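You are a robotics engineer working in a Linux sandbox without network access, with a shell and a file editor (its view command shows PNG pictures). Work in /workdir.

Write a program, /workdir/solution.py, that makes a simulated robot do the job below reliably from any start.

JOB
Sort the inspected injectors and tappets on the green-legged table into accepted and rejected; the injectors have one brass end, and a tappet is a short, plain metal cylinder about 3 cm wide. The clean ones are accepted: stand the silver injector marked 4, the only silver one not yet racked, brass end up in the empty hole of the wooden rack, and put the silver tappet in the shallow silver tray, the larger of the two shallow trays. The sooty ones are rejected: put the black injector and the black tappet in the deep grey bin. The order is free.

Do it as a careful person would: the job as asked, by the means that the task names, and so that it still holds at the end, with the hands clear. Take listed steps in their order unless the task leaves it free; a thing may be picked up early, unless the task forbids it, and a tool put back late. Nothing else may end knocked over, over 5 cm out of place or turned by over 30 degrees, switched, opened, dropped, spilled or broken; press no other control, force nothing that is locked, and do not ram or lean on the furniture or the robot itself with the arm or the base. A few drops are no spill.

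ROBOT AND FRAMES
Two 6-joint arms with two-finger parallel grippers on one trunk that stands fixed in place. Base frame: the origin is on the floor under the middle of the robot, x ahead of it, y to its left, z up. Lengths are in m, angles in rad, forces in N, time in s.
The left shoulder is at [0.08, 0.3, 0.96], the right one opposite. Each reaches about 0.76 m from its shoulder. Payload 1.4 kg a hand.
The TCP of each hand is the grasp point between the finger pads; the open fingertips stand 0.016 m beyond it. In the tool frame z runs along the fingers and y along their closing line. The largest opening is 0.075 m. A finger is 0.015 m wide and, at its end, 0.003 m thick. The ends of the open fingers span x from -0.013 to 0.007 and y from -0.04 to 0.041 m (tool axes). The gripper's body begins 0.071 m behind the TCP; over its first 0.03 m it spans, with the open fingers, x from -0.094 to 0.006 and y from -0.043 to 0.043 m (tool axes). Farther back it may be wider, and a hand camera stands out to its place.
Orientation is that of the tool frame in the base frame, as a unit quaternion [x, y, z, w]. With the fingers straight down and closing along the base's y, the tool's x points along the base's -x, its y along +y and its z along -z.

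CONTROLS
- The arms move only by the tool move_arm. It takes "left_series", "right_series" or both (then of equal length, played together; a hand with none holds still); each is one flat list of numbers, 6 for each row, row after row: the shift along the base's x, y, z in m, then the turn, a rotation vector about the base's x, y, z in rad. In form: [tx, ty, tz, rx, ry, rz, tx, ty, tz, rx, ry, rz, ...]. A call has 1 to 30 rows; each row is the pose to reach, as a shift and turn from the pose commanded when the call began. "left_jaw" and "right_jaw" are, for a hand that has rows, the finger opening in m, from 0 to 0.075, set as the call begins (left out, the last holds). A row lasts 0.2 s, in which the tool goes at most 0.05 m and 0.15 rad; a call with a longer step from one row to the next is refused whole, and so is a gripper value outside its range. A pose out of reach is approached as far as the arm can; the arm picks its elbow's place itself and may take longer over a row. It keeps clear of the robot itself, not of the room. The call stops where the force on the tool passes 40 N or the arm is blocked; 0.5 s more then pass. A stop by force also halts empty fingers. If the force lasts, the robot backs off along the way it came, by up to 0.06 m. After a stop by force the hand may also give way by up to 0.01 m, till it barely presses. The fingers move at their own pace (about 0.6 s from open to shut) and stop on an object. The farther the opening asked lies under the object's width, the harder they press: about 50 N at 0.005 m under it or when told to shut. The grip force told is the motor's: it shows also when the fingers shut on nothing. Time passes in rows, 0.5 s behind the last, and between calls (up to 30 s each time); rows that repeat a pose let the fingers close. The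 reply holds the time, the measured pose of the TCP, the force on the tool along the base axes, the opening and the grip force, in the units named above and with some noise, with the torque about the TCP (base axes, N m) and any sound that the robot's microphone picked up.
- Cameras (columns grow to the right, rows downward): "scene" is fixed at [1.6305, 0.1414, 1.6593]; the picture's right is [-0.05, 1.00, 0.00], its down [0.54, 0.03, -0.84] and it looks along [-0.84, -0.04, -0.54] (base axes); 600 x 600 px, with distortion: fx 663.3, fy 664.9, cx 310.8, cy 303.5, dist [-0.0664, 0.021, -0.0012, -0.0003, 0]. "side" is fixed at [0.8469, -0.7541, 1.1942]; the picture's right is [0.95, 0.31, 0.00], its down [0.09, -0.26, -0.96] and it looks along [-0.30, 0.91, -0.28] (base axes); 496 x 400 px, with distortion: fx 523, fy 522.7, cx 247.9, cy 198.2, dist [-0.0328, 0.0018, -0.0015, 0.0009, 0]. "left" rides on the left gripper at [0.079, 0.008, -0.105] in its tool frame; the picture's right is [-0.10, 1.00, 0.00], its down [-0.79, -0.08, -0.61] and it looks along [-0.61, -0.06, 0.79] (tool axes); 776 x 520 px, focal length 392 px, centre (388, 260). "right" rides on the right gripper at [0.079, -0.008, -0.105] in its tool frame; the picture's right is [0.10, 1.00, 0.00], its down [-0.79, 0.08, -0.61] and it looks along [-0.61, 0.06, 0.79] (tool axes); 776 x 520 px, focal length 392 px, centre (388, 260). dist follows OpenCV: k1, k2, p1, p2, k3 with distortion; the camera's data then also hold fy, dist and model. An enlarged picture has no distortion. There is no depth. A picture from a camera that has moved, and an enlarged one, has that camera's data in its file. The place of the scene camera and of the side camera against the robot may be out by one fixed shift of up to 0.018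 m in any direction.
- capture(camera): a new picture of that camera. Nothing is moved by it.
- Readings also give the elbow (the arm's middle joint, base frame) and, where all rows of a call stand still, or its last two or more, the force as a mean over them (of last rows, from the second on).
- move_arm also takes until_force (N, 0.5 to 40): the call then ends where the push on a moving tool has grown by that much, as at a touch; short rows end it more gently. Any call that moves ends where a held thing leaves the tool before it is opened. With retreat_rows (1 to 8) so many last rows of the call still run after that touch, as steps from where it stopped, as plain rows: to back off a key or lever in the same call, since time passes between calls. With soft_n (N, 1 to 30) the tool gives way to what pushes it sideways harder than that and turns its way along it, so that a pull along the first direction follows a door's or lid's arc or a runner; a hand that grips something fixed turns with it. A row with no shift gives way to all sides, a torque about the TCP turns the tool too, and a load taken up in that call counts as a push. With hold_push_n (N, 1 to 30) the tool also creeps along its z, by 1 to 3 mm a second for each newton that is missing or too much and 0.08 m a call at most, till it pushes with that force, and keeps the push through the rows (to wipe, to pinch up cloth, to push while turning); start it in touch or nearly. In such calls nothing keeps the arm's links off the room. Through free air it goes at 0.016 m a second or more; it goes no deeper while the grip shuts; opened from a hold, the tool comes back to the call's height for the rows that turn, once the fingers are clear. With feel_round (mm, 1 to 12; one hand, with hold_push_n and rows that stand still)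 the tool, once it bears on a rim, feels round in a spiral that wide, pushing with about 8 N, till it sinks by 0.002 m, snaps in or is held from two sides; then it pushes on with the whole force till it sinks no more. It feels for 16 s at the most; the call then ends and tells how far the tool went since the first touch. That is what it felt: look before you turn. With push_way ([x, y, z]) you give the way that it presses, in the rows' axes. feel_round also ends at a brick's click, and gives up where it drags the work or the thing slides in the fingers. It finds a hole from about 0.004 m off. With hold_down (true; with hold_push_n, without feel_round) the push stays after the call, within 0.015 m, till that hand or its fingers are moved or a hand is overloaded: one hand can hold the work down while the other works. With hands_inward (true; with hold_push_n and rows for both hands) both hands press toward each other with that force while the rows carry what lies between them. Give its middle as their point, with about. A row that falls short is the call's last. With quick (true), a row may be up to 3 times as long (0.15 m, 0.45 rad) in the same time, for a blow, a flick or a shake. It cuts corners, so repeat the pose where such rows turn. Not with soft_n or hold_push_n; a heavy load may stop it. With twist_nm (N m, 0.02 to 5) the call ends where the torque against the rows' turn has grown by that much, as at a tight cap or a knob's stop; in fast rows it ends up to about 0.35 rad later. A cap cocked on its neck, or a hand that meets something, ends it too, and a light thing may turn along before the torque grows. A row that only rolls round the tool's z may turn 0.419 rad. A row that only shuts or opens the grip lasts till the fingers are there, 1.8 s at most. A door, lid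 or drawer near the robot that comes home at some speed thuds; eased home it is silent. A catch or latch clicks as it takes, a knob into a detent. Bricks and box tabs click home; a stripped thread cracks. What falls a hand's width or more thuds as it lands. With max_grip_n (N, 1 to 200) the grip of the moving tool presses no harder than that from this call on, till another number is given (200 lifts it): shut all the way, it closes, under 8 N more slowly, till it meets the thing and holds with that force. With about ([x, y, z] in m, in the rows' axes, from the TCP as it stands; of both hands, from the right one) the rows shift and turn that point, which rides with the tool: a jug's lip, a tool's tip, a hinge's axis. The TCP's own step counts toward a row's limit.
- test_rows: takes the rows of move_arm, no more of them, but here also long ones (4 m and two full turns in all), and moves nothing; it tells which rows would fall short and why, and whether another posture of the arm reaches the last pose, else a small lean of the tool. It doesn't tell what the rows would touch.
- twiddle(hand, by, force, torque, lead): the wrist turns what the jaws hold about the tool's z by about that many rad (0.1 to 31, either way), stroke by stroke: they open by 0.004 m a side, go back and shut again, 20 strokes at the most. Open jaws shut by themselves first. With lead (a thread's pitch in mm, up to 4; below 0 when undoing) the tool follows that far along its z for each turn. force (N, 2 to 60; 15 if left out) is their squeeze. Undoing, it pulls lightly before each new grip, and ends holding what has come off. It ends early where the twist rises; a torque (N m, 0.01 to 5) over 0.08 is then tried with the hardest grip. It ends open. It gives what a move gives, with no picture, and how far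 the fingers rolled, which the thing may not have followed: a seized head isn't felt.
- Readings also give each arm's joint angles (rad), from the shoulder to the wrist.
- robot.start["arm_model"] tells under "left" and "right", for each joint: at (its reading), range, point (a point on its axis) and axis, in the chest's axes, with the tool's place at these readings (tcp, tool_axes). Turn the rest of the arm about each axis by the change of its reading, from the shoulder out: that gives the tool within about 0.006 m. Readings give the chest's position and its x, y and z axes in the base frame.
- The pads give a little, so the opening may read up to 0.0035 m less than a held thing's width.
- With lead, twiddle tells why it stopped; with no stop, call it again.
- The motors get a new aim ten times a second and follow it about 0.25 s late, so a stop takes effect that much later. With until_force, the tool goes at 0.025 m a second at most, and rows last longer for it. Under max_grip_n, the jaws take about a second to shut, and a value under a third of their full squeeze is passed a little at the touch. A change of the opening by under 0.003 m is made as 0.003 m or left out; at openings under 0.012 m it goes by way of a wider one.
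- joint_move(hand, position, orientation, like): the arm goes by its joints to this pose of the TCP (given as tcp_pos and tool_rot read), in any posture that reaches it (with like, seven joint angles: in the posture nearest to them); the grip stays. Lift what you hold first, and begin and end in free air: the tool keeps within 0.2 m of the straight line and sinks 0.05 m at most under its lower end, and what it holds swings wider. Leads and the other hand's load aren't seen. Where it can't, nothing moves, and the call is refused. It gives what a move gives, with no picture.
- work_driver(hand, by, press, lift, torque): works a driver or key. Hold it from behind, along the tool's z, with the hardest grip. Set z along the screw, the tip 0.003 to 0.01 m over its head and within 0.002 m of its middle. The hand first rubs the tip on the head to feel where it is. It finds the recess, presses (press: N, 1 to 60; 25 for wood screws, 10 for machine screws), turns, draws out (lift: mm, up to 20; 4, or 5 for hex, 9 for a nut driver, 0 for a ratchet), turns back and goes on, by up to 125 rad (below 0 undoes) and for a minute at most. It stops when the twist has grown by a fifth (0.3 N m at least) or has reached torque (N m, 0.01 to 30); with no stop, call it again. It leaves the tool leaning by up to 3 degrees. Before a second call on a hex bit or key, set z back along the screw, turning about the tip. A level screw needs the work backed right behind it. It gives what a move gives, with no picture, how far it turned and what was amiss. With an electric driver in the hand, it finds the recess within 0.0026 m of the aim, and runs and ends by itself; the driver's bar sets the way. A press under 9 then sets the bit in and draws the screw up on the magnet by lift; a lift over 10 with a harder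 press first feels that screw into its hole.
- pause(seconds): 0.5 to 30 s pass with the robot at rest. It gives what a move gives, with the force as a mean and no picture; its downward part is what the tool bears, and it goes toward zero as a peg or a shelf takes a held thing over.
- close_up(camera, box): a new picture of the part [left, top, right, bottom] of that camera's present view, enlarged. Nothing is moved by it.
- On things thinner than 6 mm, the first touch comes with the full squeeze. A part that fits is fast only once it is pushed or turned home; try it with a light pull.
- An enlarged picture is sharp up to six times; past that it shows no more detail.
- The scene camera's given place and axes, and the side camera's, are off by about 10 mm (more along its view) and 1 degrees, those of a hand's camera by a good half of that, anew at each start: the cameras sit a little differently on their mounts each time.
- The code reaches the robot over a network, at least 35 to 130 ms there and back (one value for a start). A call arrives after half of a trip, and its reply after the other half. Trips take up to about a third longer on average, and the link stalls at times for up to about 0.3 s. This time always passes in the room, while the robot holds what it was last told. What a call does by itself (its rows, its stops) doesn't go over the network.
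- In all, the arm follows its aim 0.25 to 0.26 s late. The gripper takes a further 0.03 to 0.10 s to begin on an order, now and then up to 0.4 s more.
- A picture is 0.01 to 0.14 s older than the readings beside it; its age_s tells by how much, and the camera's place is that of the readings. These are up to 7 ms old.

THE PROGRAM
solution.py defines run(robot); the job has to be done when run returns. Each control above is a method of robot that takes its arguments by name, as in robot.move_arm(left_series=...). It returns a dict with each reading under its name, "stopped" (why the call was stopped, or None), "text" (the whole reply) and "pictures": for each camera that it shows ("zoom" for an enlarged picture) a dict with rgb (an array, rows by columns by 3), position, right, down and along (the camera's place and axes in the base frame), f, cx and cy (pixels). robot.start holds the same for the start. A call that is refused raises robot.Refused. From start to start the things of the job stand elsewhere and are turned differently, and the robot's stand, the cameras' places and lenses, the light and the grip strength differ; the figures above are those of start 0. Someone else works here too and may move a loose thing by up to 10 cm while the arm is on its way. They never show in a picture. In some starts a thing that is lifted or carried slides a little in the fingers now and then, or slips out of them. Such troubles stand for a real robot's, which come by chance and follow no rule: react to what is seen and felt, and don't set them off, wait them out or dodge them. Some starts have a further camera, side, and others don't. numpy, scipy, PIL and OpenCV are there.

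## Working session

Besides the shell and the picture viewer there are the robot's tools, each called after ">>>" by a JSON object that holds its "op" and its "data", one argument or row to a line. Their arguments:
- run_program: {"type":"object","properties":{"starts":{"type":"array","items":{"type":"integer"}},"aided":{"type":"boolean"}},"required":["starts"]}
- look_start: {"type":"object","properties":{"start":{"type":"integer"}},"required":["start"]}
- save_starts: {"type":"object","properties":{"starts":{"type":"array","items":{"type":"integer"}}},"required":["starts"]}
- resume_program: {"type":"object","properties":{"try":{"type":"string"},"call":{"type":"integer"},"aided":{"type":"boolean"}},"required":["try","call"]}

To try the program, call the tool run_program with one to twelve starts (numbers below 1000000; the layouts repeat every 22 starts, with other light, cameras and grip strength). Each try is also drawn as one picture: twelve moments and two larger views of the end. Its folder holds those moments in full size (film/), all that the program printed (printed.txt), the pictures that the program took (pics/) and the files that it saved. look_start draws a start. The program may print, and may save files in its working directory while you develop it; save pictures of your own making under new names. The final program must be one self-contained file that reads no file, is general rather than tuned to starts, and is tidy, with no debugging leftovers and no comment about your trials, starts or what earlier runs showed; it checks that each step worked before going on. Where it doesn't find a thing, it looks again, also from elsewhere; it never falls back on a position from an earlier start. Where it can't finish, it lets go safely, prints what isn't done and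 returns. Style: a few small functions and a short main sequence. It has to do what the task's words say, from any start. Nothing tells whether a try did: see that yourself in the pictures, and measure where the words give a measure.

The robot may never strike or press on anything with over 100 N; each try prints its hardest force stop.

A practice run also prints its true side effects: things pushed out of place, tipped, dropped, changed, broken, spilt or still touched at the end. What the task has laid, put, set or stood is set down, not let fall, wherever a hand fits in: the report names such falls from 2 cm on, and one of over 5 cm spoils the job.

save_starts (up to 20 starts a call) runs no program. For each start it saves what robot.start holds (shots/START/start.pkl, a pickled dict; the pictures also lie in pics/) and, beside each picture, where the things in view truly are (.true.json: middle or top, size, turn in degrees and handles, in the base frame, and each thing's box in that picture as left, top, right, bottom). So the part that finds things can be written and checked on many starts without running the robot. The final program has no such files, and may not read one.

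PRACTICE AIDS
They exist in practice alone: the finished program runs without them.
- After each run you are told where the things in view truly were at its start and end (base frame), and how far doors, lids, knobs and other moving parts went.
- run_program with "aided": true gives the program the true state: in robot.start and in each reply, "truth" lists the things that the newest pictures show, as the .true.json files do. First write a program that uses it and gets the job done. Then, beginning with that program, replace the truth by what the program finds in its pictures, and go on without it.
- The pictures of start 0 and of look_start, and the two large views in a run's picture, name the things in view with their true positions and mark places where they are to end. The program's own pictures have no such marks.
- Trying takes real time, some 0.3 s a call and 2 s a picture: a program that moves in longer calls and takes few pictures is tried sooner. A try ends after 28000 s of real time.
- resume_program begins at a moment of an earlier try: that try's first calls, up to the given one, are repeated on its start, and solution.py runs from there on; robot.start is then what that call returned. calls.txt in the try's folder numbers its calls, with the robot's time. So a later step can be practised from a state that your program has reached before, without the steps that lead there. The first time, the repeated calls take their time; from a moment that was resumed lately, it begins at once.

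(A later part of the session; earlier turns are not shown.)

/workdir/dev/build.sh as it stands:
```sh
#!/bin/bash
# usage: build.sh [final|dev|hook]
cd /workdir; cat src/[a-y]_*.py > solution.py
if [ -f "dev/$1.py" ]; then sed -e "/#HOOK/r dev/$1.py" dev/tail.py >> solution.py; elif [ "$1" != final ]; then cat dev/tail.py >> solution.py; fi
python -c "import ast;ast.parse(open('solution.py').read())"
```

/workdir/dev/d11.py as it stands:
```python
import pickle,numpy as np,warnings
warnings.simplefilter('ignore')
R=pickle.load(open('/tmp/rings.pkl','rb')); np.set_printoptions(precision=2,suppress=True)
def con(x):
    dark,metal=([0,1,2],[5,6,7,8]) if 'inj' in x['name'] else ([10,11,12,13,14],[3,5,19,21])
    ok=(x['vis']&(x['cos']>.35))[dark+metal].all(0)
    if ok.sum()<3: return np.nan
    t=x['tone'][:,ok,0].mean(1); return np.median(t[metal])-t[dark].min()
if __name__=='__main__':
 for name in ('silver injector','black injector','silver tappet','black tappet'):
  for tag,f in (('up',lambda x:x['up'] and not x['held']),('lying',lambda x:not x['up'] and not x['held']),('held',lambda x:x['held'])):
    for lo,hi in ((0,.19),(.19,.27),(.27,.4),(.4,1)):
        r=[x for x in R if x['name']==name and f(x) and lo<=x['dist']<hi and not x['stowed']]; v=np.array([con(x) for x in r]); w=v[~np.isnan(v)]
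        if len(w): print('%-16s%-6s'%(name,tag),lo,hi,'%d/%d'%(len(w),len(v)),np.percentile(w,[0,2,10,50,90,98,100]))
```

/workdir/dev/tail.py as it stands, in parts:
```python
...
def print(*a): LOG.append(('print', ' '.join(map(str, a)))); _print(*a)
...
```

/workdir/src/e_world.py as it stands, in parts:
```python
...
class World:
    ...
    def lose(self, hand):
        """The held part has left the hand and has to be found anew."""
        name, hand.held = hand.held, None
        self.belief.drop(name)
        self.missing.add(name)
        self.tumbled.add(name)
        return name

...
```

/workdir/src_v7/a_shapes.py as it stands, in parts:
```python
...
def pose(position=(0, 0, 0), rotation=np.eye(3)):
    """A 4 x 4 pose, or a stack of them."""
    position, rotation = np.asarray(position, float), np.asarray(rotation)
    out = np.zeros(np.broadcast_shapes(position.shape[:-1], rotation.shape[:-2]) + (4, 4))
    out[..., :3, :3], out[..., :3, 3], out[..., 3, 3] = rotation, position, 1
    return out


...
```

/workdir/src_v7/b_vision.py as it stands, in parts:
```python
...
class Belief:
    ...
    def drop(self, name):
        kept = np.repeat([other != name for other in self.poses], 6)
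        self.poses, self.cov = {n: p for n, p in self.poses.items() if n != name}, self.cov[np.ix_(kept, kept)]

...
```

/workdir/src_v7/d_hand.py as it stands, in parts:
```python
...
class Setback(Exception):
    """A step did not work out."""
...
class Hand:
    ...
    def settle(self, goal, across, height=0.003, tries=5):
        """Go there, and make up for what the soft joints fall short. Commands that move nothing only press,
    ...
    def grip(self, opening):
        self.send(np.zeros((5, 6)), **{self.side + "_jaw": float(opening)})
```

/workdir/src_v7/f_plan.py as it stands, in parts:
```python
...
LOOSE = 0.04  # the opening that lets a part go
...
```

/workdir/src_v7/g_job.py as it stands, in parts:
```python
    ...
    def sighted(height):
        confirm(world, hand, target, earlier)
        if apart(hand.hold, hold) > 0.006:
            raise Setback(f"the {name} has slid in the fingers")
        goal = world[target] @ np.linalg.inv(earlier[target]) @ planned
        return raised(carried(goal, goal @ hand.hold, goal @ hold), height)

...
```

```bash
cd /workdir/dev && sed 's/>\.35/>.5/' d11.py > d11b.py && cat > d12.py <<'E'
from d11b import *
import collections
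C=collections.Counter()
for x in R:
    if x['stowed'] or x['held'] or x['run'].startswith('011'): continue
    c=con(x)/(.26 if 'inj' in x['name'] else .115); C[x['name'],'silver' if c>1.18 else 'black' if c<.82 else '?']+=1
print(sorted(C.items()))
E
python d12.py; cat drop.py; cat > both.py <<'E'
_lower = lower_into_hole; _put = put; _done = []; _mode = []
def _forget(world):
    for n in ('black injector', 'black tappet', 'silver tappet'):
        if n not in world.stowed and n in world.belief.poses:
            world.belief.drop(n); world.missing.add(n); world.tumbled.add(n)
def put(world, hand):
    if hand.held == 'silver injector' and not _done and world['rack'][0, 3] < 0.72 and world['rack'][1, 3] > 0.03:
        _done.append(1); world.lose(hand); hand.grip(0.07); hand.grip(0.07); _forget(world); raise Setback('TEST: dropped, all forgotten')
    _put(world, hand)
def lower_into_hole(hand, sighted):
    if _done: return _lower(hand, sighted)
    hand.settle(sighted(0.058), 0.003, 0.004); hand.settle(sighted(0.033), 0.0015, 0.004); hand.settle(pose((0.003, 0, 0)) @ sighted(0.028), 0.001, 0.004)
    _done.append(1); hand.world.lose(hand); hand.grip(LOOSE); _forget(hand.world); raise Setback('TEST: let go over the hole, all forgotten')
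E
cd ..; dev/build.sh both
```

```text
[(('black injector', '?'), 283), (('black injector', 'black'), 103), (('black tappet', '?'), 27), (('black tappet', 'black'), 371), (('silver injector', '?'), 183), (('silver injector', 'silver'), 299), (('silver tappet', '?'), 33), (('silver tappet', 'silver'), 490)]
_pick = pick; _dropped = []
def pick(world, hand, name, grip):
    _pick(world, hand, name, grip)
    if name == "silver injector" and not _dropped:
        _dropped.append(1); rng = np.random.default_rng(int(abs(hand.reading[:3, 3]).sum() * 1e5))
        hand.go(nudged(hand.frame, np.r_[0, 0, rng.uniform(0.01, 0.06), rng.normal(size=2) * 0.05, 0]))
        hand.grip(0.07); world.lose(hand); hand.grip(0.07)
        raise Setback("TEST: dropped")
```

>>> {"op": "run_program", "data": {
  "starts": [217,230,232,233,235]
}}

```text
start 217: the program ran to its end; ended at 1928 s after 242 calls; force stops 0; side effects: none; picture: runs/025_start217/film.png
truly, at the start (base frame, m): diesel injector middle [0.642, -0.096, 0.902], turned 47.0 degrees; injector rack fourth hole top [0.74, -0.067, 0.855], turned -90.0 degrees; bucket tappet middle [0.659, 0.257, 0.862], turned 147.0 degrees; tappet tray middle [0.77, 0.23, 0.861], turned -90.0 degrees; sooty injector middle [0.592, -0.245, 0.864], turned -169.0 degrees; parts bin middle [0.765, -0.2, 0.885], turned -180.0 degrees; sooty tappet middle [0.627, -0.348, 0.862], turned 155.0 degrees; diesel injector middle [0.74, 0.077, 0.908], turned 180.0 degrees; diesel injector middle [0.74, 0.029, 0.908], turned -180.0 degrees; diesel injector middle [0.74, -0.019, 0.908], turned -180.0 degrees
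truly, at the end (base frame, m): diesel injector middle [0.736, -0.067, 0.908], turned 15.0 degrees; injector rack fourth hole top [0.74, -0.067, 0.855], turned -90.0 degrees; bucket tappet middle [0.728, 0.266, 0.865], turned 144.0 degrees; tappet tray middle [0.77, 0.23, 0.861], turned -90.0 degrees; sooty injector middle [0.778, -0.231, 0.867], turned 177.0 degrees; parts bin middle [0.765, -0.2, 0.885], turned -180.0 degrees; sooty tappet middle [0.767, -0.19, 0.869], turned -79.0 degrees; diesel injector middle [0.74, 0.077, 0.908], turned 180.0 degrees; diesel injector middle [0.74, 0.029, 0.908], turned 180.0 degrees; diesel injector middle [0.74, -0.019, 0.908], turned 180.0 degrees; injector rack middle [0.74, 0.005, 0.875], turned -90.0 degrees
TEST: let go over the hole, all forgotten
the right arm does not get to its place
NOT DONE: the silver injector is not in the rack; the silver injector was not found
the black injector is in the bin
the black tappet is in the bin
the silver tappet is in the tray

start 230: the program ran to its end; ended at 513 s after 186 calls; force stops 0; side effects: none; picture: runs/025_start230/film.png
truly, at the start (base frame, m): diesel injector middle [0.582, -0.068, 0.902], turned 55.0 degrees; injector rack fourth hole top [0.69, -0.017, 0.855], turned -90.0 degrees; bucket tappet middle [0.59, 0.296, 0.862], turned -138.0 degrees; tappet tray middle [0.72, 0.28, 0.861], turned -90.0 degrees; sooty injector middle [0.529, -0.162, 0.864], turned -20.0 degrees; parts bin middle [0.715, -0.15, 0.885], turned -180.0 degrees; sooty tappet middle [0.605, -0.366, 0.862], turned 16.0 degrees; diesel injector middle [0.69, 0.127, 0.908], turned 180.0 degrees; diesel injector middle [0.69, 0.079, 0.908], turned -180.0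 degrees; injector rack middle [0.69, 0.055, 0.875], turned -90.0 degrees; diesel injector middle [0.69, 0.031, 0.908], turned -180.0 degrees
truly, at the end (base frame, m): diesel injector middle [0.687, -0.017, 0.908], turned 41.0 degrees; injector rack fourth hole top [0.689, -0.017, 0.855], turned -90.0 degrees; bucket tappet middle [0.695, 0.294, 0.865], turned -145.0 degrees; tappet tray middle [0.72, 0.28, 0.861], turned -90.0 degrees; sooty injector middle [0.706, -0.16, 0.866], turned 2.0 degrees; parts bin middle [0.715, -0.15, 0.885], turned 180.0 degrees; sooty tappet middle [0.739, -0.103, 0.865], turned 64.0 degrees; diesel injector middle [0.69, 0.127, 0.908], turned 180.0 degrees; diesel injector middle [0.689, 0.079, 0.908], turned 180.0 degrees; diesel injector middle [0.689, 0.031, 0.908], turned 180.0 degrees; injector rack middle [0.689, 0.055, 0.875], turned -90.0 degrees; m-ten bolt middle [0.83, 0.17, 0.868], turned -90.0 degrees; m-ten bolt middle [0.83, 0.125, 0.868], turned -90.0 degrees
TEST: dropped, all forgotten
the silver injector is in the rack
the black injector is in the bin
the black tappet is in the bin
the silver tappet is in the tray

start 232: the program ran to its end; ended at 865 s after 213 calls; force stops 0; side effects: none; picture: runs/025_start232/film.png
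truly, at the start (base frame, m): diesel injector middle [0.595, -0.051, 0.902], turned 40.0 degrees; injector rack fourth hole top [0.69, -0.017, 0.855], turned -90.0 degrees; bucket tappet middle [0.542, 0.24, 0.862], turned 92.0 degrees; tappet tray middle [0.72, 0.28, 0.861], turned -90.0 degrees; sooty injector middle [0.547, -0.161, 0.864], turned -75.0 degrees; parts bin middle [0.715, -0.15, 0.885], turned -180.0 degrees; sooty tappet middle [0.563, -0.38, 0.862], turned 122.0 degrees; diesel injector middle [0.69, 0.127, 0.908], turned 180.0 degrees; diesel injector middle [0.69, 0.079, 0.908], turned -180.0 degrees; injector rack middle [0.69, 0.055, 0.875], turned -90.0 degrees; diesel injector middle [0.69, 0.031, 0.908], turned -180.0 degrees
truly, at the end (base frame, m): diesel injector middle [0.691, -0.018, 0.908], turned 39.0 degrees; injector rack fourth hole top [0.69, -0.017, 0.855], turned -90.0 degrees; bucket tappet middle [0.542, 0.24, 0.862], turned 92.0 degrees; tappet tray middle [0.72, 0.28, 0.861], turned -90.0 degrees; sooty injector middle [0.547, -0.161, 0.864], turned -75.0 degrees; parts bin middle [0.715, -0.15, 0.885], turned -180.0 degrees; sooty tappet middle [0.563, -0.38, 0.862], turned 122.0 degrees; diesel injector middle [0.69, 0.127, 0.908], turned 180.0 degrees; diesel injector middle [0.69, 0.079, 0.908], turned -180.0 degrees; diesel injector middle [0.69, 0.031, 0.908], turned -180.0 degrees; injector rack middle [0.69, 0.055, 0.875], turned -90.0 degrees; m-ten bolt middle [0.83, 0.17, 0.868], turned -90.0 degrees; m-ten bolt middle [0.83, 0.125, 0.868], turned -90.0 degrees; spanner middle [0.84, -0.082, 0.853], turned -78.0 degrees
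TEST: dropped, all forgotten
the right arm does not get to its place
the right arm does not get to its place
the right arm does not get to its place
the right arm does not get to its place
the right arm does not get to its place
the right arm does not get to its place
the right arm does not get to its place
the right arm does not get to its place
the right arm does not get to its place
the right arm does not get to its place
the right arm does not get to its place
the right arm does not get to its place
the right arm does not get to its place
the right arm does not get to its place
the right arm does not get to its place
the right arm does not get to its place
the right arm does not get to its place
the right arm does not get to its place
the right arm does not get to its place
the right arm does not get to its place
the right arm does not get to its place
the right arm does not get to its place
the silver injector is in the rack
NOT DONE: the black injector is not in the bin
NOT DONE: the black tappet is not in the bin
NOT DONE: the silver tappet is not in the tray

start 233: the program ran to its end; ended at 2000 s after 237 calls; force stops 0; side effects: none; picture: runs/025_start233/film.png
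truly, at the start (base frame, m): diesel injector middle [0.54, -0.071, 0.902], turned 57.0 degrees; injector rack fourth hole top [0.69, -0.067, 0.855], turned -90.0 degrees; bucket tappet middle [0.645, 0.157, 0.862], turned -10.0 degrees; tappet tray middle [0.604, 0.322, 0.861], turned 31.0 degrees; sooty injector middle [0.557, -0.164, 0.864], turned -69.0 degrees; parts bin middle [0.715, -0.2, 0.885], turned -180.0 degrees; sooty tappet middle [0.526, -0.395, 0.862], turned -99.0 degrees; diesel injector middle [0.69, 0.077, 0.908], turned 180.0 degrees; diesel injector middle [0.69, 0.029, 0.908], turned -180.0 degrees; diesel injector middle [0.69, -0.019, 0.908], turned -180.0 degrees; injector rack middle [0.69, 0.005, 0.875], turned -90.0 degrees
truly, at the end (base frame, m): diesel injector middle [0.686, -0.066, 0.908], turned 43.0 degrees; injector rack fourth hole top [0.689, -0.067, 0.855], turned -90.0 degrees; bucket tappet middle [0.604, 0.322, 0.865], turned 55.0 degrees; tappet tray middle [0.604, 0.322, 0.861], turned 31.0 degrees; sooty injector middle [0.714, -0.2, 0.866], turned 7.0 degrees; parts bin middle [0.715, -0.2, 0.885], turned -180.0 degrees; sooty tappet middle [0.717, -0.25, 0.865], turned -93.0 degrees; diesel injector middle [0.69, 0.077, 0.908], turned 180.0 degrees; diesel injector middle [0.69, 0.029, 0.908], turned 180.0 degrees; diesel injector middle [0.69, -0.019, 0.908], turned 180.0 degrees; injector rack middle [0.69, 0.005, 0.875], turned -90.0 degrees; m-ten bolt middle [0.83, 0.12, 0.868], turned -90.0 degrees; m-ten bolt middle [0.83, 0.075, 0.868], turned -90.0 degrees
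TEST: let go over the hole, all forgotten
NOT DONE: the silver injector is not in the rack; the silver injector was not found
the black injector is in the bin
the black tappet is in the bin
the silver tappet is in the tray

start 235: the program ran to its end; ended at 2655 s after 287 calls; force stops 0; side effects: none; picture: runs/025_start235/film.png
truly, at the start (base frame, m): diesel injector middle [0.547, -0.063, 0.902], turned -88.0 degrees; injector rack fourth hole top [0.69, -0.067, 0.855], turned -90.0 degrees; bucket tappet middle [0.608, 0.073, 0.862], turned 1.0 degrees; tappet tray middle [0.644, 0.309, 0.861], turned -97.0 degrees; sooty injector middle [0.537, -0.148, 0.864], turned -131.0 degrees; parts bin middle [0.715, -0.2, 0.885], turned -180.0 degrees; sooty tappet middle [0.565, -0.369, 0.862], turned 25.0 degrees; diesel injector middle [0.69, 0.077, 0.908], turned 180.0 degrees; diesel injector middle [0.69, 0.029, 0.908], turned -180.0 degrees; diesel injector middle [0.69, -0.019, 0.908], turned -180.0 degrees; injector rack middle [0.69, 0.005, 0.875], turned -90.0 degrees
truly, at the end (base frame, m): diesel injector middle [0.686, -0.067, 0.908], turned -110.0 degrees; injector rack fourth hole top [0.689, -0.067, 0.855], turned -90.0 degrees; bucket tappet middle [0.65, 0.315, 0.865], turned 43.0 degrees; tappet tray middle [0.644, 0.309, 0.861], turned -97.0 degrees; sooty injector middle [0.72, -0.227, 0.867], turned -179.0 degrees; parts bin middle [0.715, -0.2, 0.885], turned 180.0 degrees; sooty tappet middle [0.718, -0.153, 0.865], turned 52.0 degrees; diesel injector middle [0.69, 0.077, 0.908], turned 180.0 degrees; diesel injector middle [0.69, 0.029, 0.908], turned 180.0 degrees; diesel injector middle [0.69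, -0.019, 0.908], turned 180.0 degrees; injector rack middle [0.69, 0.005, 0.875], turned -90.0 degrees; m-ten bolt middle [0.83, 0.12, 0.868], turned -90.0 degrees; m-ten bolt middle [0.83, 0.075, 0.868], turned -90.0 degrees
TEST: let go over the hole, all forgotten
the black injector slipped out of the fingers
NOT DONE: the silver injector is not in the rack; the silver injector was not found
the black injector is in the bin
the black tappet is in the bin
the silver tappet is in the tray
```

```bash
cd /workdir && ls runs | tail -20 && wc -l src/*
```

```text
023_start207
023_start211
023_start212
023_start213
023_start214
023_start215
023_start216
023_start217
023_start218
023_start219
023_start220
023_start221
024_start212
024_start217
024_start221
025_start217
025_start230
025_start232
025_start233
025_start235
  218 src/a_shapes.py
  176 src/b_vision.py
   99 src/c_search.py
  158 src/d_hand.py
  136 src/e_world.py
  159 src/f_plan.py
  206 src/g_job.py
 1152 total
```

```bash
cd /workdir && cat src/d_hand.py src/e_world.py
```

```text
# ---------------------------------------------------------------- a hand

class Setback(Exception):
    """A step did not work out."""


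def tool_turn(heading, pitch, roll=0):
    """The tool's orientation, from degrees: pitch 0 points the fingers down, 90 along the heading."""
    return spun(2, heading) @ spun(1, -np.asarray(pitch)) @ spun(1, 180) @ spun(2, roll)


class Hand:
    """One arm. Its poses are true ones, as its camera shows them. The motors' readings differ from them,
    mainly by an offset in each joint; the belief holds these six offsets as a pose of their own."""

    def __init__(self, world, side):
        self.world, self.robot, self.side = world, world.robot, side
        self.sign = 1 if side == "left" else -1
        self.base, self.joints, self.trail = np.array([0.06, 0.3 * self.sign, 0.96]), side + " joints", np.zeros(6)
        self.held = self.hold = None
        self.reading, self.opening = self.parse(self.robot.start)
        self.mount = self.find_mount(self.robot.start["pictures"][side])
        world.belief.put(self.joints, pose(), np.array([0.02, 0.025, 0.03, 0.045, 0.045, 0.045]))
        world.belief.put(side, self.reading, spread(3, 1), [(self.joints, self.jacobian(self.reading))])

    def parse(self, reply):
        reading = pose(reply[self.side + "_tcp_pos"], Rotation.from_quat(reply[self.side + "_tool_rot"]).as_matrix())
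        return reading, reply[self.side + "_gripper_width"]

    def find_mount(self, picture):
        """Where the camera really sits on the tool, from how it sees the fingers."""
        axes = Rotation.from_matrix(np.transpose([picture["right"], picture["down"], picture["along"]]))
        belief = Belief({"fingers": fingers(self.opening)})
        belief.put(self.side, np.linalg.inv(self.reading) @ pose(picture["position"], axes.as_matrix()), spread(6, 1))
        belief.put("fingers", pose(), spread(0, 0))
        return belief.fit(View(self.side, picture), ["fingers"])[0].poses[self.side]

    @property
    def frame(self):
        return self.world[self.side]

    def load(self):
        """Dots on the held part, in the tool frame."""
        return apply(self.hold, edge_dots(SHAPES[self.held])) if self.held else np.zeros((0, 3))

    def outward(self, frames):
        return unit((frames[..., :3, 3] - self.base) * [1, 1, 0])

    def posture(self, frames):
        """The six joints' angles at these tool poses, their axes, and a point on each axis."""
        wrist, x, z = frames @ pose((-0.044, 0, -0.166)), frames[..., :3, 0], frames[..., :3, 2]
        out, wrist = self.outward(wrist), wrist[..., :3, 3]
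        across = np.cross(out, UP)
        link = unit(z - dot(z, across) * across)
        shoulder, knuckle, flat = self.base + 0.02 * out, wrist - 0.074 * link, np.cross(link, across)
        rise, tilt = (np.arctan2(v[..., 2:], dot(v, out)) for v in (knuckle - shoulder, link))
        fold = np.arccos(np.minimum(np.linalg.norm(knuckle - shoulder, axis=-1, keepdims=True) / 0.516, 1))
        elbow = shoulder + 0.258 * (np.cos(rise + fold) * out + np.sin(rise + fold) * UP)
        angles = [np.arctan2(out[..., 1:2], out[..., :1]), rise + fold, -2 * fold, tilt - rise + fold + 0.24,
                  np.arcsin(dot(z, across)), np.arctan2(dot(np.cross(flat, x), z), dot(flat, x))]
        return (np.concatenate(angles, -1), np.stack([UP + 0 * z, across, across, across, flat, z], -2),
                np.stack([self.base + 0 * z, shoulder, elbow, knuckle, wrist, wrist], -2))

    def jacobian(self, frames):
        _, axes, points = self.posture(frames)
        return np.concatenate([np.cross(axes, frames[..., None, :3, 3] - points), axes], -1).swapaxes(-1, -2)

    def reach(self, frames):
        """The room that the joints have left at these poses: 1 is ample, below 0 is out of reach."""
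        angles, _, points = self.posture(nudged(frames, -self.error(frames)))
        stretch = (0.507 - np.linalg.norm(points[..., 3, :] - points[..., 1, :], axis=-1)) / 0.025
        return np.minimum(stretch, (([1.48, 1.0, 2.0] - abs(angles[..., 3:])) / [0.2, 0.3, 0.3]).min(-1))

    def error(self, readings):
        """The step from such readings to the true poses."""
        change = self.jacobian(readings) - self.jacobian(self.reading)
        return step_between(self.reading, self.frame) + change @ step_between(pose(), self.world[self.joints])

    def as_read(self, frames):
        readings = frames
        for _ in range(3):
            readings = nudged(frames, -self.error(readings))
        return readings

    def leaned(self, frames, room=0.5):
        """The poses with the fingers leant outward just as far as it takes to leave the joints that room."""
        leans = np.radians(np.arange(0, 50, 1.0))[:, None, None] * np.cross(self.outward(frames), UP)
        options = nudged(frames, np.concatenate([0 * leans, leans], -1))
        return options[np.minimum(self.reach(options), room).argmax(0), np.arange(len(frames))]

    def path(self, start, goal):
        """Rows from one pose to another that start and end gently and keep the wrist from winding up."""
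        neutral = tool_turn(0, 35)
        ends = step_between(neutral, np.array([start, goal]))
        room = np.linspace(*np.clip(self.reach(np.array([start, goal])) - 0.1, -0.15, 0.5), 30)
        steps = step_between(neutral, self.leaned(nudged(neutral, np.linspace(*ends, 30)), room))
        steps[0] = ends[0]
        way = np.r_[0, np.cumsum(np.linalg.norm(np.diff(steps, axis=0) * [1, 1, 1, 0.3, 0.3, 0.3], axis=1) + 1e-9)]
        when = 0.5 - 0.5 * np.cos(np.linspace(0, np.pi, int(way[-1] / 0.015 + 3.7))[1:])
        return nudged(neutral, np.stack([np.interp(when * way[-1], way, s) for s in steps.T], 1))

    def follow(self, reply):
        """Take over the readings of a reply."""
        reading, self.opening = self.parse(reply)
        shift, twist = np.linalg.norm(step_between(self.reading, reading).reshape(2, 3), axis=1)
        drift = spread(0.3 + 10 * shift + 1.2 * twist, 0.1 + 1.5 * shift + 0.4 * twist)
        follows = (self.side, np.eye(6)), (self.joints, self.jacobian(reading) - self.jacobian(self.reading))
        self.world.belief.put(self.side, nudged(reading, self.error(reading)), drift, follows)
        self.reading = reading

    def send(self, steps, **options):
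        """Play rows and check what came of them."""
        try:
            reply = self.robot.move_arm(**{self.side + "_series": np.ravel(steps).tolist()}, **options)
        except self.robot.Refused as refusal:
            raise Setback(f"a move of the {self.side} arm was refused: {refusal}")
        self.follow(reply)
        if self.held and self.opening < 0.012:
            raise Setback(f"the {self.world.lose(self)} slipped out of the fingers")
        if reply["stopped"]:
            self.trail = np.zeros(6)
            raise Setback(f"the {self.side} arm was stopped: {reply['stopped']}")

    def go(self, goal):
        """Move there. Friction makes each joint trail its command, so where it turns back, the command leaps."""
        rows = np.r_[[self.reading], self.as_read(self.path(self.frame, goal))]
        play = np.array([3, 25 * np.linalg.norm(goal[:3, 3] - self.base), 7.5, 5, 4.5, 5]) / 1000
        angles, trails = self.posture(rows)[0], [self.trail]
        for change in np.diff(angles, axis=0):
            trails.append(np.clip(trails[-1] + 4 * change, -play, play))
        rows = nudged(rows, (self.jacobian(rows) @ np.array(trails)[..., None])[..., 0])
        for k in range(1, len(rows), 30):
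            self.send(step_between(rows[k - 1], rows[k:k + 30]))
        self.trail = np.clip(trails[-1] + 0.4 * (angles[-1] - self.posture(self.reading)[0]), -play, play)

    def settle(self, goal, across, height=0.003, tries=5):
        """Go there, and make up for what the soft joints fall short. Commands that move nothing only press,
        so these are limited and taken back. Three times the allowance off is a setback."""
        def off(miss):
            twist = np.linalg.norm(miss[3:]) / (0.02 + 3 * across)
            return max(np.hypot(*miss[:2]) / across, abs(miss[2]) / height, twist)

        miss, pressed = step_between(self.frame, goal), np.zeros(6)
        for _ in range(tries):
            if off(miss) > 1 and np.linalg.norm(pressed[:3]) < 0.025:
                self.go(goal)
                before, miss = miss, step_between(self.frame, goal)
                stalled = np.linalg.norm((miss - before)[:3]) < 0.5 * np.linalg.norm(before[:3])
                pressed = miss + pressed * stalled
        if off(miss) > 1 and 0.013 < np.linalg.norm(pressed[:3]) < 0.06:
            self.send(np.outer((1, 2, 3), -0.25 * pressed))
        if off(miss) > 3.3:
            raise Setback(f"the {self.side} arm does not get to its place")

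    def grip(self, opening):
        self.send(np.zeros((5, 6)), **{self.side + "_jaw": float(opening)})


# ---------------------------------------------------------------- what is where

SEAT = pose((0.072, 0, 0.075))  # where an injector stands in the rack's empty hole
DROPPED_IN = np.concatenate([raised(SEAT, z) @ HEXAGON_SPINS for z in (0, 0.019)])  # all the way, or onto the rim


class World:
    """Keeps track of the things with the hands' cameras. A thing is missing until seen, and when it has gone;
    a tumbled one may lie in any way; a stowed one has been seen in its container."""

    def __init__(self, robot):
        self.robot, self.belief = robot, Belief(SHAPES)
        self.missing, self.tumbled, self.stowed = set(SHAPES), set(), set()
        self.hands = [Hand(self, "right"), Hand(self, "left")]

    def __getitem__(self, name):
        return self.belief.poses[name]

    def things(self):
        """What has a place on the table, sure or not."""
        return [n for n in SHAPES if n in self.belief.poses and n not in [hand.held for hand in self.hands]]

    def lose(self, hand):
        """The held part has left the hand and has to be found anew."""
        name, hand.held = hand.held, None
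        self.belief.drop(name)
        self.missing.add(name)
        self.tumbled.add(name)
        return name

    def inside(self, container, points):
        local = apply(np.linalg.inv(self[container]), points)
        return (abs(local[:, :2]) < SHAPES[container][0].corners.max(0)[:2]).all(1)

    def in_place(self, name):
        """Whether a part's believed pose is the one in which it is to end."""
        if name not in TARGETS or TARGETS[name] not in self.belief.poses:
            return False
        if TARGETS[name] == "rack":
            miss = self[name][:3, 3] - (self["rack"] @ SEAT)[:3, 3]
            return np.hypot(*miss[:2]) < 0.014 and abs(miss[2]) < 0.008 and self[name][2, 2] > 0.95
        return self.inside(TARGETS[name], self[name][None, :3, 3])[0] and self[name][2, 3] < TABLE_Z + 0.055

    def look(self, hand, doubted=None):
        """Take a picture, correct the belief by it and search it for what is missing or doubted."""
        picture = self.robot.capture(camera=hand.side)["pictures"][hand.side]
        view = View(hand.side, picture, hand.mount, [(fingers(hand.opening), pose())])
        if hand.held:
            self.check_hold(view, hand)
            view.riders.append((SHAPES[hand.held], hand.hold))
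        self.track(view)
        for name in RESTS:
            steady = name == "rack" or len(self.belief.variants(view)) == 1
            due = name in (*CONTAINERS, *self.tumbled) or self.missing.isdisjoint(CONTAINERS)
            if (name in self.missing or name == doubted) and steady and due:
                self.search(view, name)
        self.stowed |= {name for name in self.things() if name not in self.missing and self.in_place(name)}

    def check_hold(self, view, hand):
        """See whether the held part has shifted or turned between the pads; the smallest change that fits counts."""
        others = [(solids, np.linalg.inv(hand.frame) @ frame) for solids, frame in self.belief.bodies(self.things())]
        options = []
        for slack, spin, handicap in ((0.1, 0, 0), (1, 0, 0.03), (1.5, 30, 0.04), (5, 0, 0.2)):
            belief = Belief(SHAPES)
            belief.put(hand.side, pose(), spread(0, 0))
            belief.put(hand.held, hand.hold @ spun(2, spin), slack * spread((1.2, 0.3, 1.2), (0.6, 2.5, 0.6)))
            belief.cov[-3:, -3:] += np.outer(hand.hold[:3, 2], hand.hold[:3, 2]) * (0.1 * slack) ** 2
            belief, scores = belief.fit(view, [hand.held], others)
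            met, length = scores[hand.held]
            options.append((max(met * (length > 60) - handicap, 0.25), belief.poses[hand.held]))
        hand.hold = max(options, key=lambda option: option[0])[1]

    def track(self, view):
        names = self.things()
        for name in names:
            wander = spread((0.3, 0.3, 0.05), (0.02, 0.02, 0.2 if name in CONTAINERS else 2))
            self.belief.put(name, self[name], wander, [(name, np.eye(6))])
        jolted = copy.copy(self.belief)
        jolted.put(view.side, self[view.side], spread(4, 1), [(view.side, np.eye(6))])
        fits = [(start, *start.fit(view, names)) for start in (self.belief, jolted)]
        meets = [sum(share * length for share, length in scores.values()) for _, _, scores in fits]
        start, belief, scores = fits[int(meets[1] > 1.08 * meets[0] + 10)]
        met = {n: share for n, (share, length) in scores.items() if length > (150 if n in CONTAINERS else 45)}
        gone = {n for n in met if met[n] < 0.23}
        seen = {n for n in met if met[n] > (0.25 if self.in_place(n) else 0.36)}
        if gone:
            belief = start.fit(view, [n for n in names if n not in gone])[0]
        self.belief, self.missing = belief, (self.missing | gone) - seen - self.stowed

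    def search(self, view, name):
        """Fit the likeliest places of a thing in the picture and take the best, if it is good enough.
        A lost injector may also have dropped into its hole, which hides a part of it."""
        view.stand(self[view.side])
        others = [n for n in self.things() if n not in self.missing and n != name]
        known, spots = self.belief.bodies(others), WORK_AREA.copy()
        if name in self.tumbled and "bin" in others:
            spots[self.inside("bin", spots), 2] += 0.006
        seats = self["rack"] @ DROPPED_IN if name in self.tumbled and TARGETS[name] == "rack" else []
        colours, view = likeness(view, known), unexplained(view, known)
        rests, taken = np.concatenate(RESTS[name][:1 + (name in self.tumbled)]), self.relief(0.008, others)
        best, best_score = None, 0.47 if "tappet" in name else 0.42
        for start in self.belief.variants(view):
            view.stand(start.poses[view.side])
            for frame in [*proposals(view, SHAPES[name], rests, spots, colours), *seats]:
                belief, score = try_out(start, view, name, frame, known, colours)
                frame = belief.poses[name]
                if any(apart(frame, seat) < 0.008 for seat in seats):
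                    score *= 1.4
                elif taken(frame[:3, 3]) >= 0 or name in TARGETS and not self.may_be(view, known, name, frame):
                    continue
                if score > best_score:
                    best, best_score = belief, score
        if best:
            self.belief = best
            self.missing.discard(name)

    def may_be(self, view, known, name, frame):
        """Whether what is seen there can be that part. While its twin is missing too, the finish has to be plain."""
        wanted, kind = name.split()
        twin_missing = any(other != name and other.endswith(kind) for other in self.missing)
        seen, in_reach = finish(view, known, name, frame), frame[0, 3] < self["rack"][0, 3] + 0.075
        return in_reach and (seen == wanted or seen is None and not twin_missing)

    def relief(self, margin, names):
        """A function that tells how far points lie under the named things' tops, grown by the margin."""
        def cell(points):
            return np.clip((points[..., :2] - [0.25, -0.7]) / 0.002 + 0.5, 0, 699).astype(np.int32)

        tops = np.zeros((700, 700), np.float32)
        solids = [apply(self[n], s.corners) for n in names for s in SHAPES[n][n in ("bin", "tray"):]]
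        for points in sorted(solids, key=lambda p: p[:, 2].max()):
            cv2.fillConvexPoly(tops, cv2.convexHull(cell(points)), points[:, 2].max() + margin)
        tops = cv2.dilate(tops, cv2.getStructuringElement(cv2.MORPH_ELLIPSE, (int(margin / 0.002) * 2 + 1,) * 2))
        return lambda points: tops.T[tuple(np.moveaxis(cell(points), -1, 0))] - points[..., 2]
```

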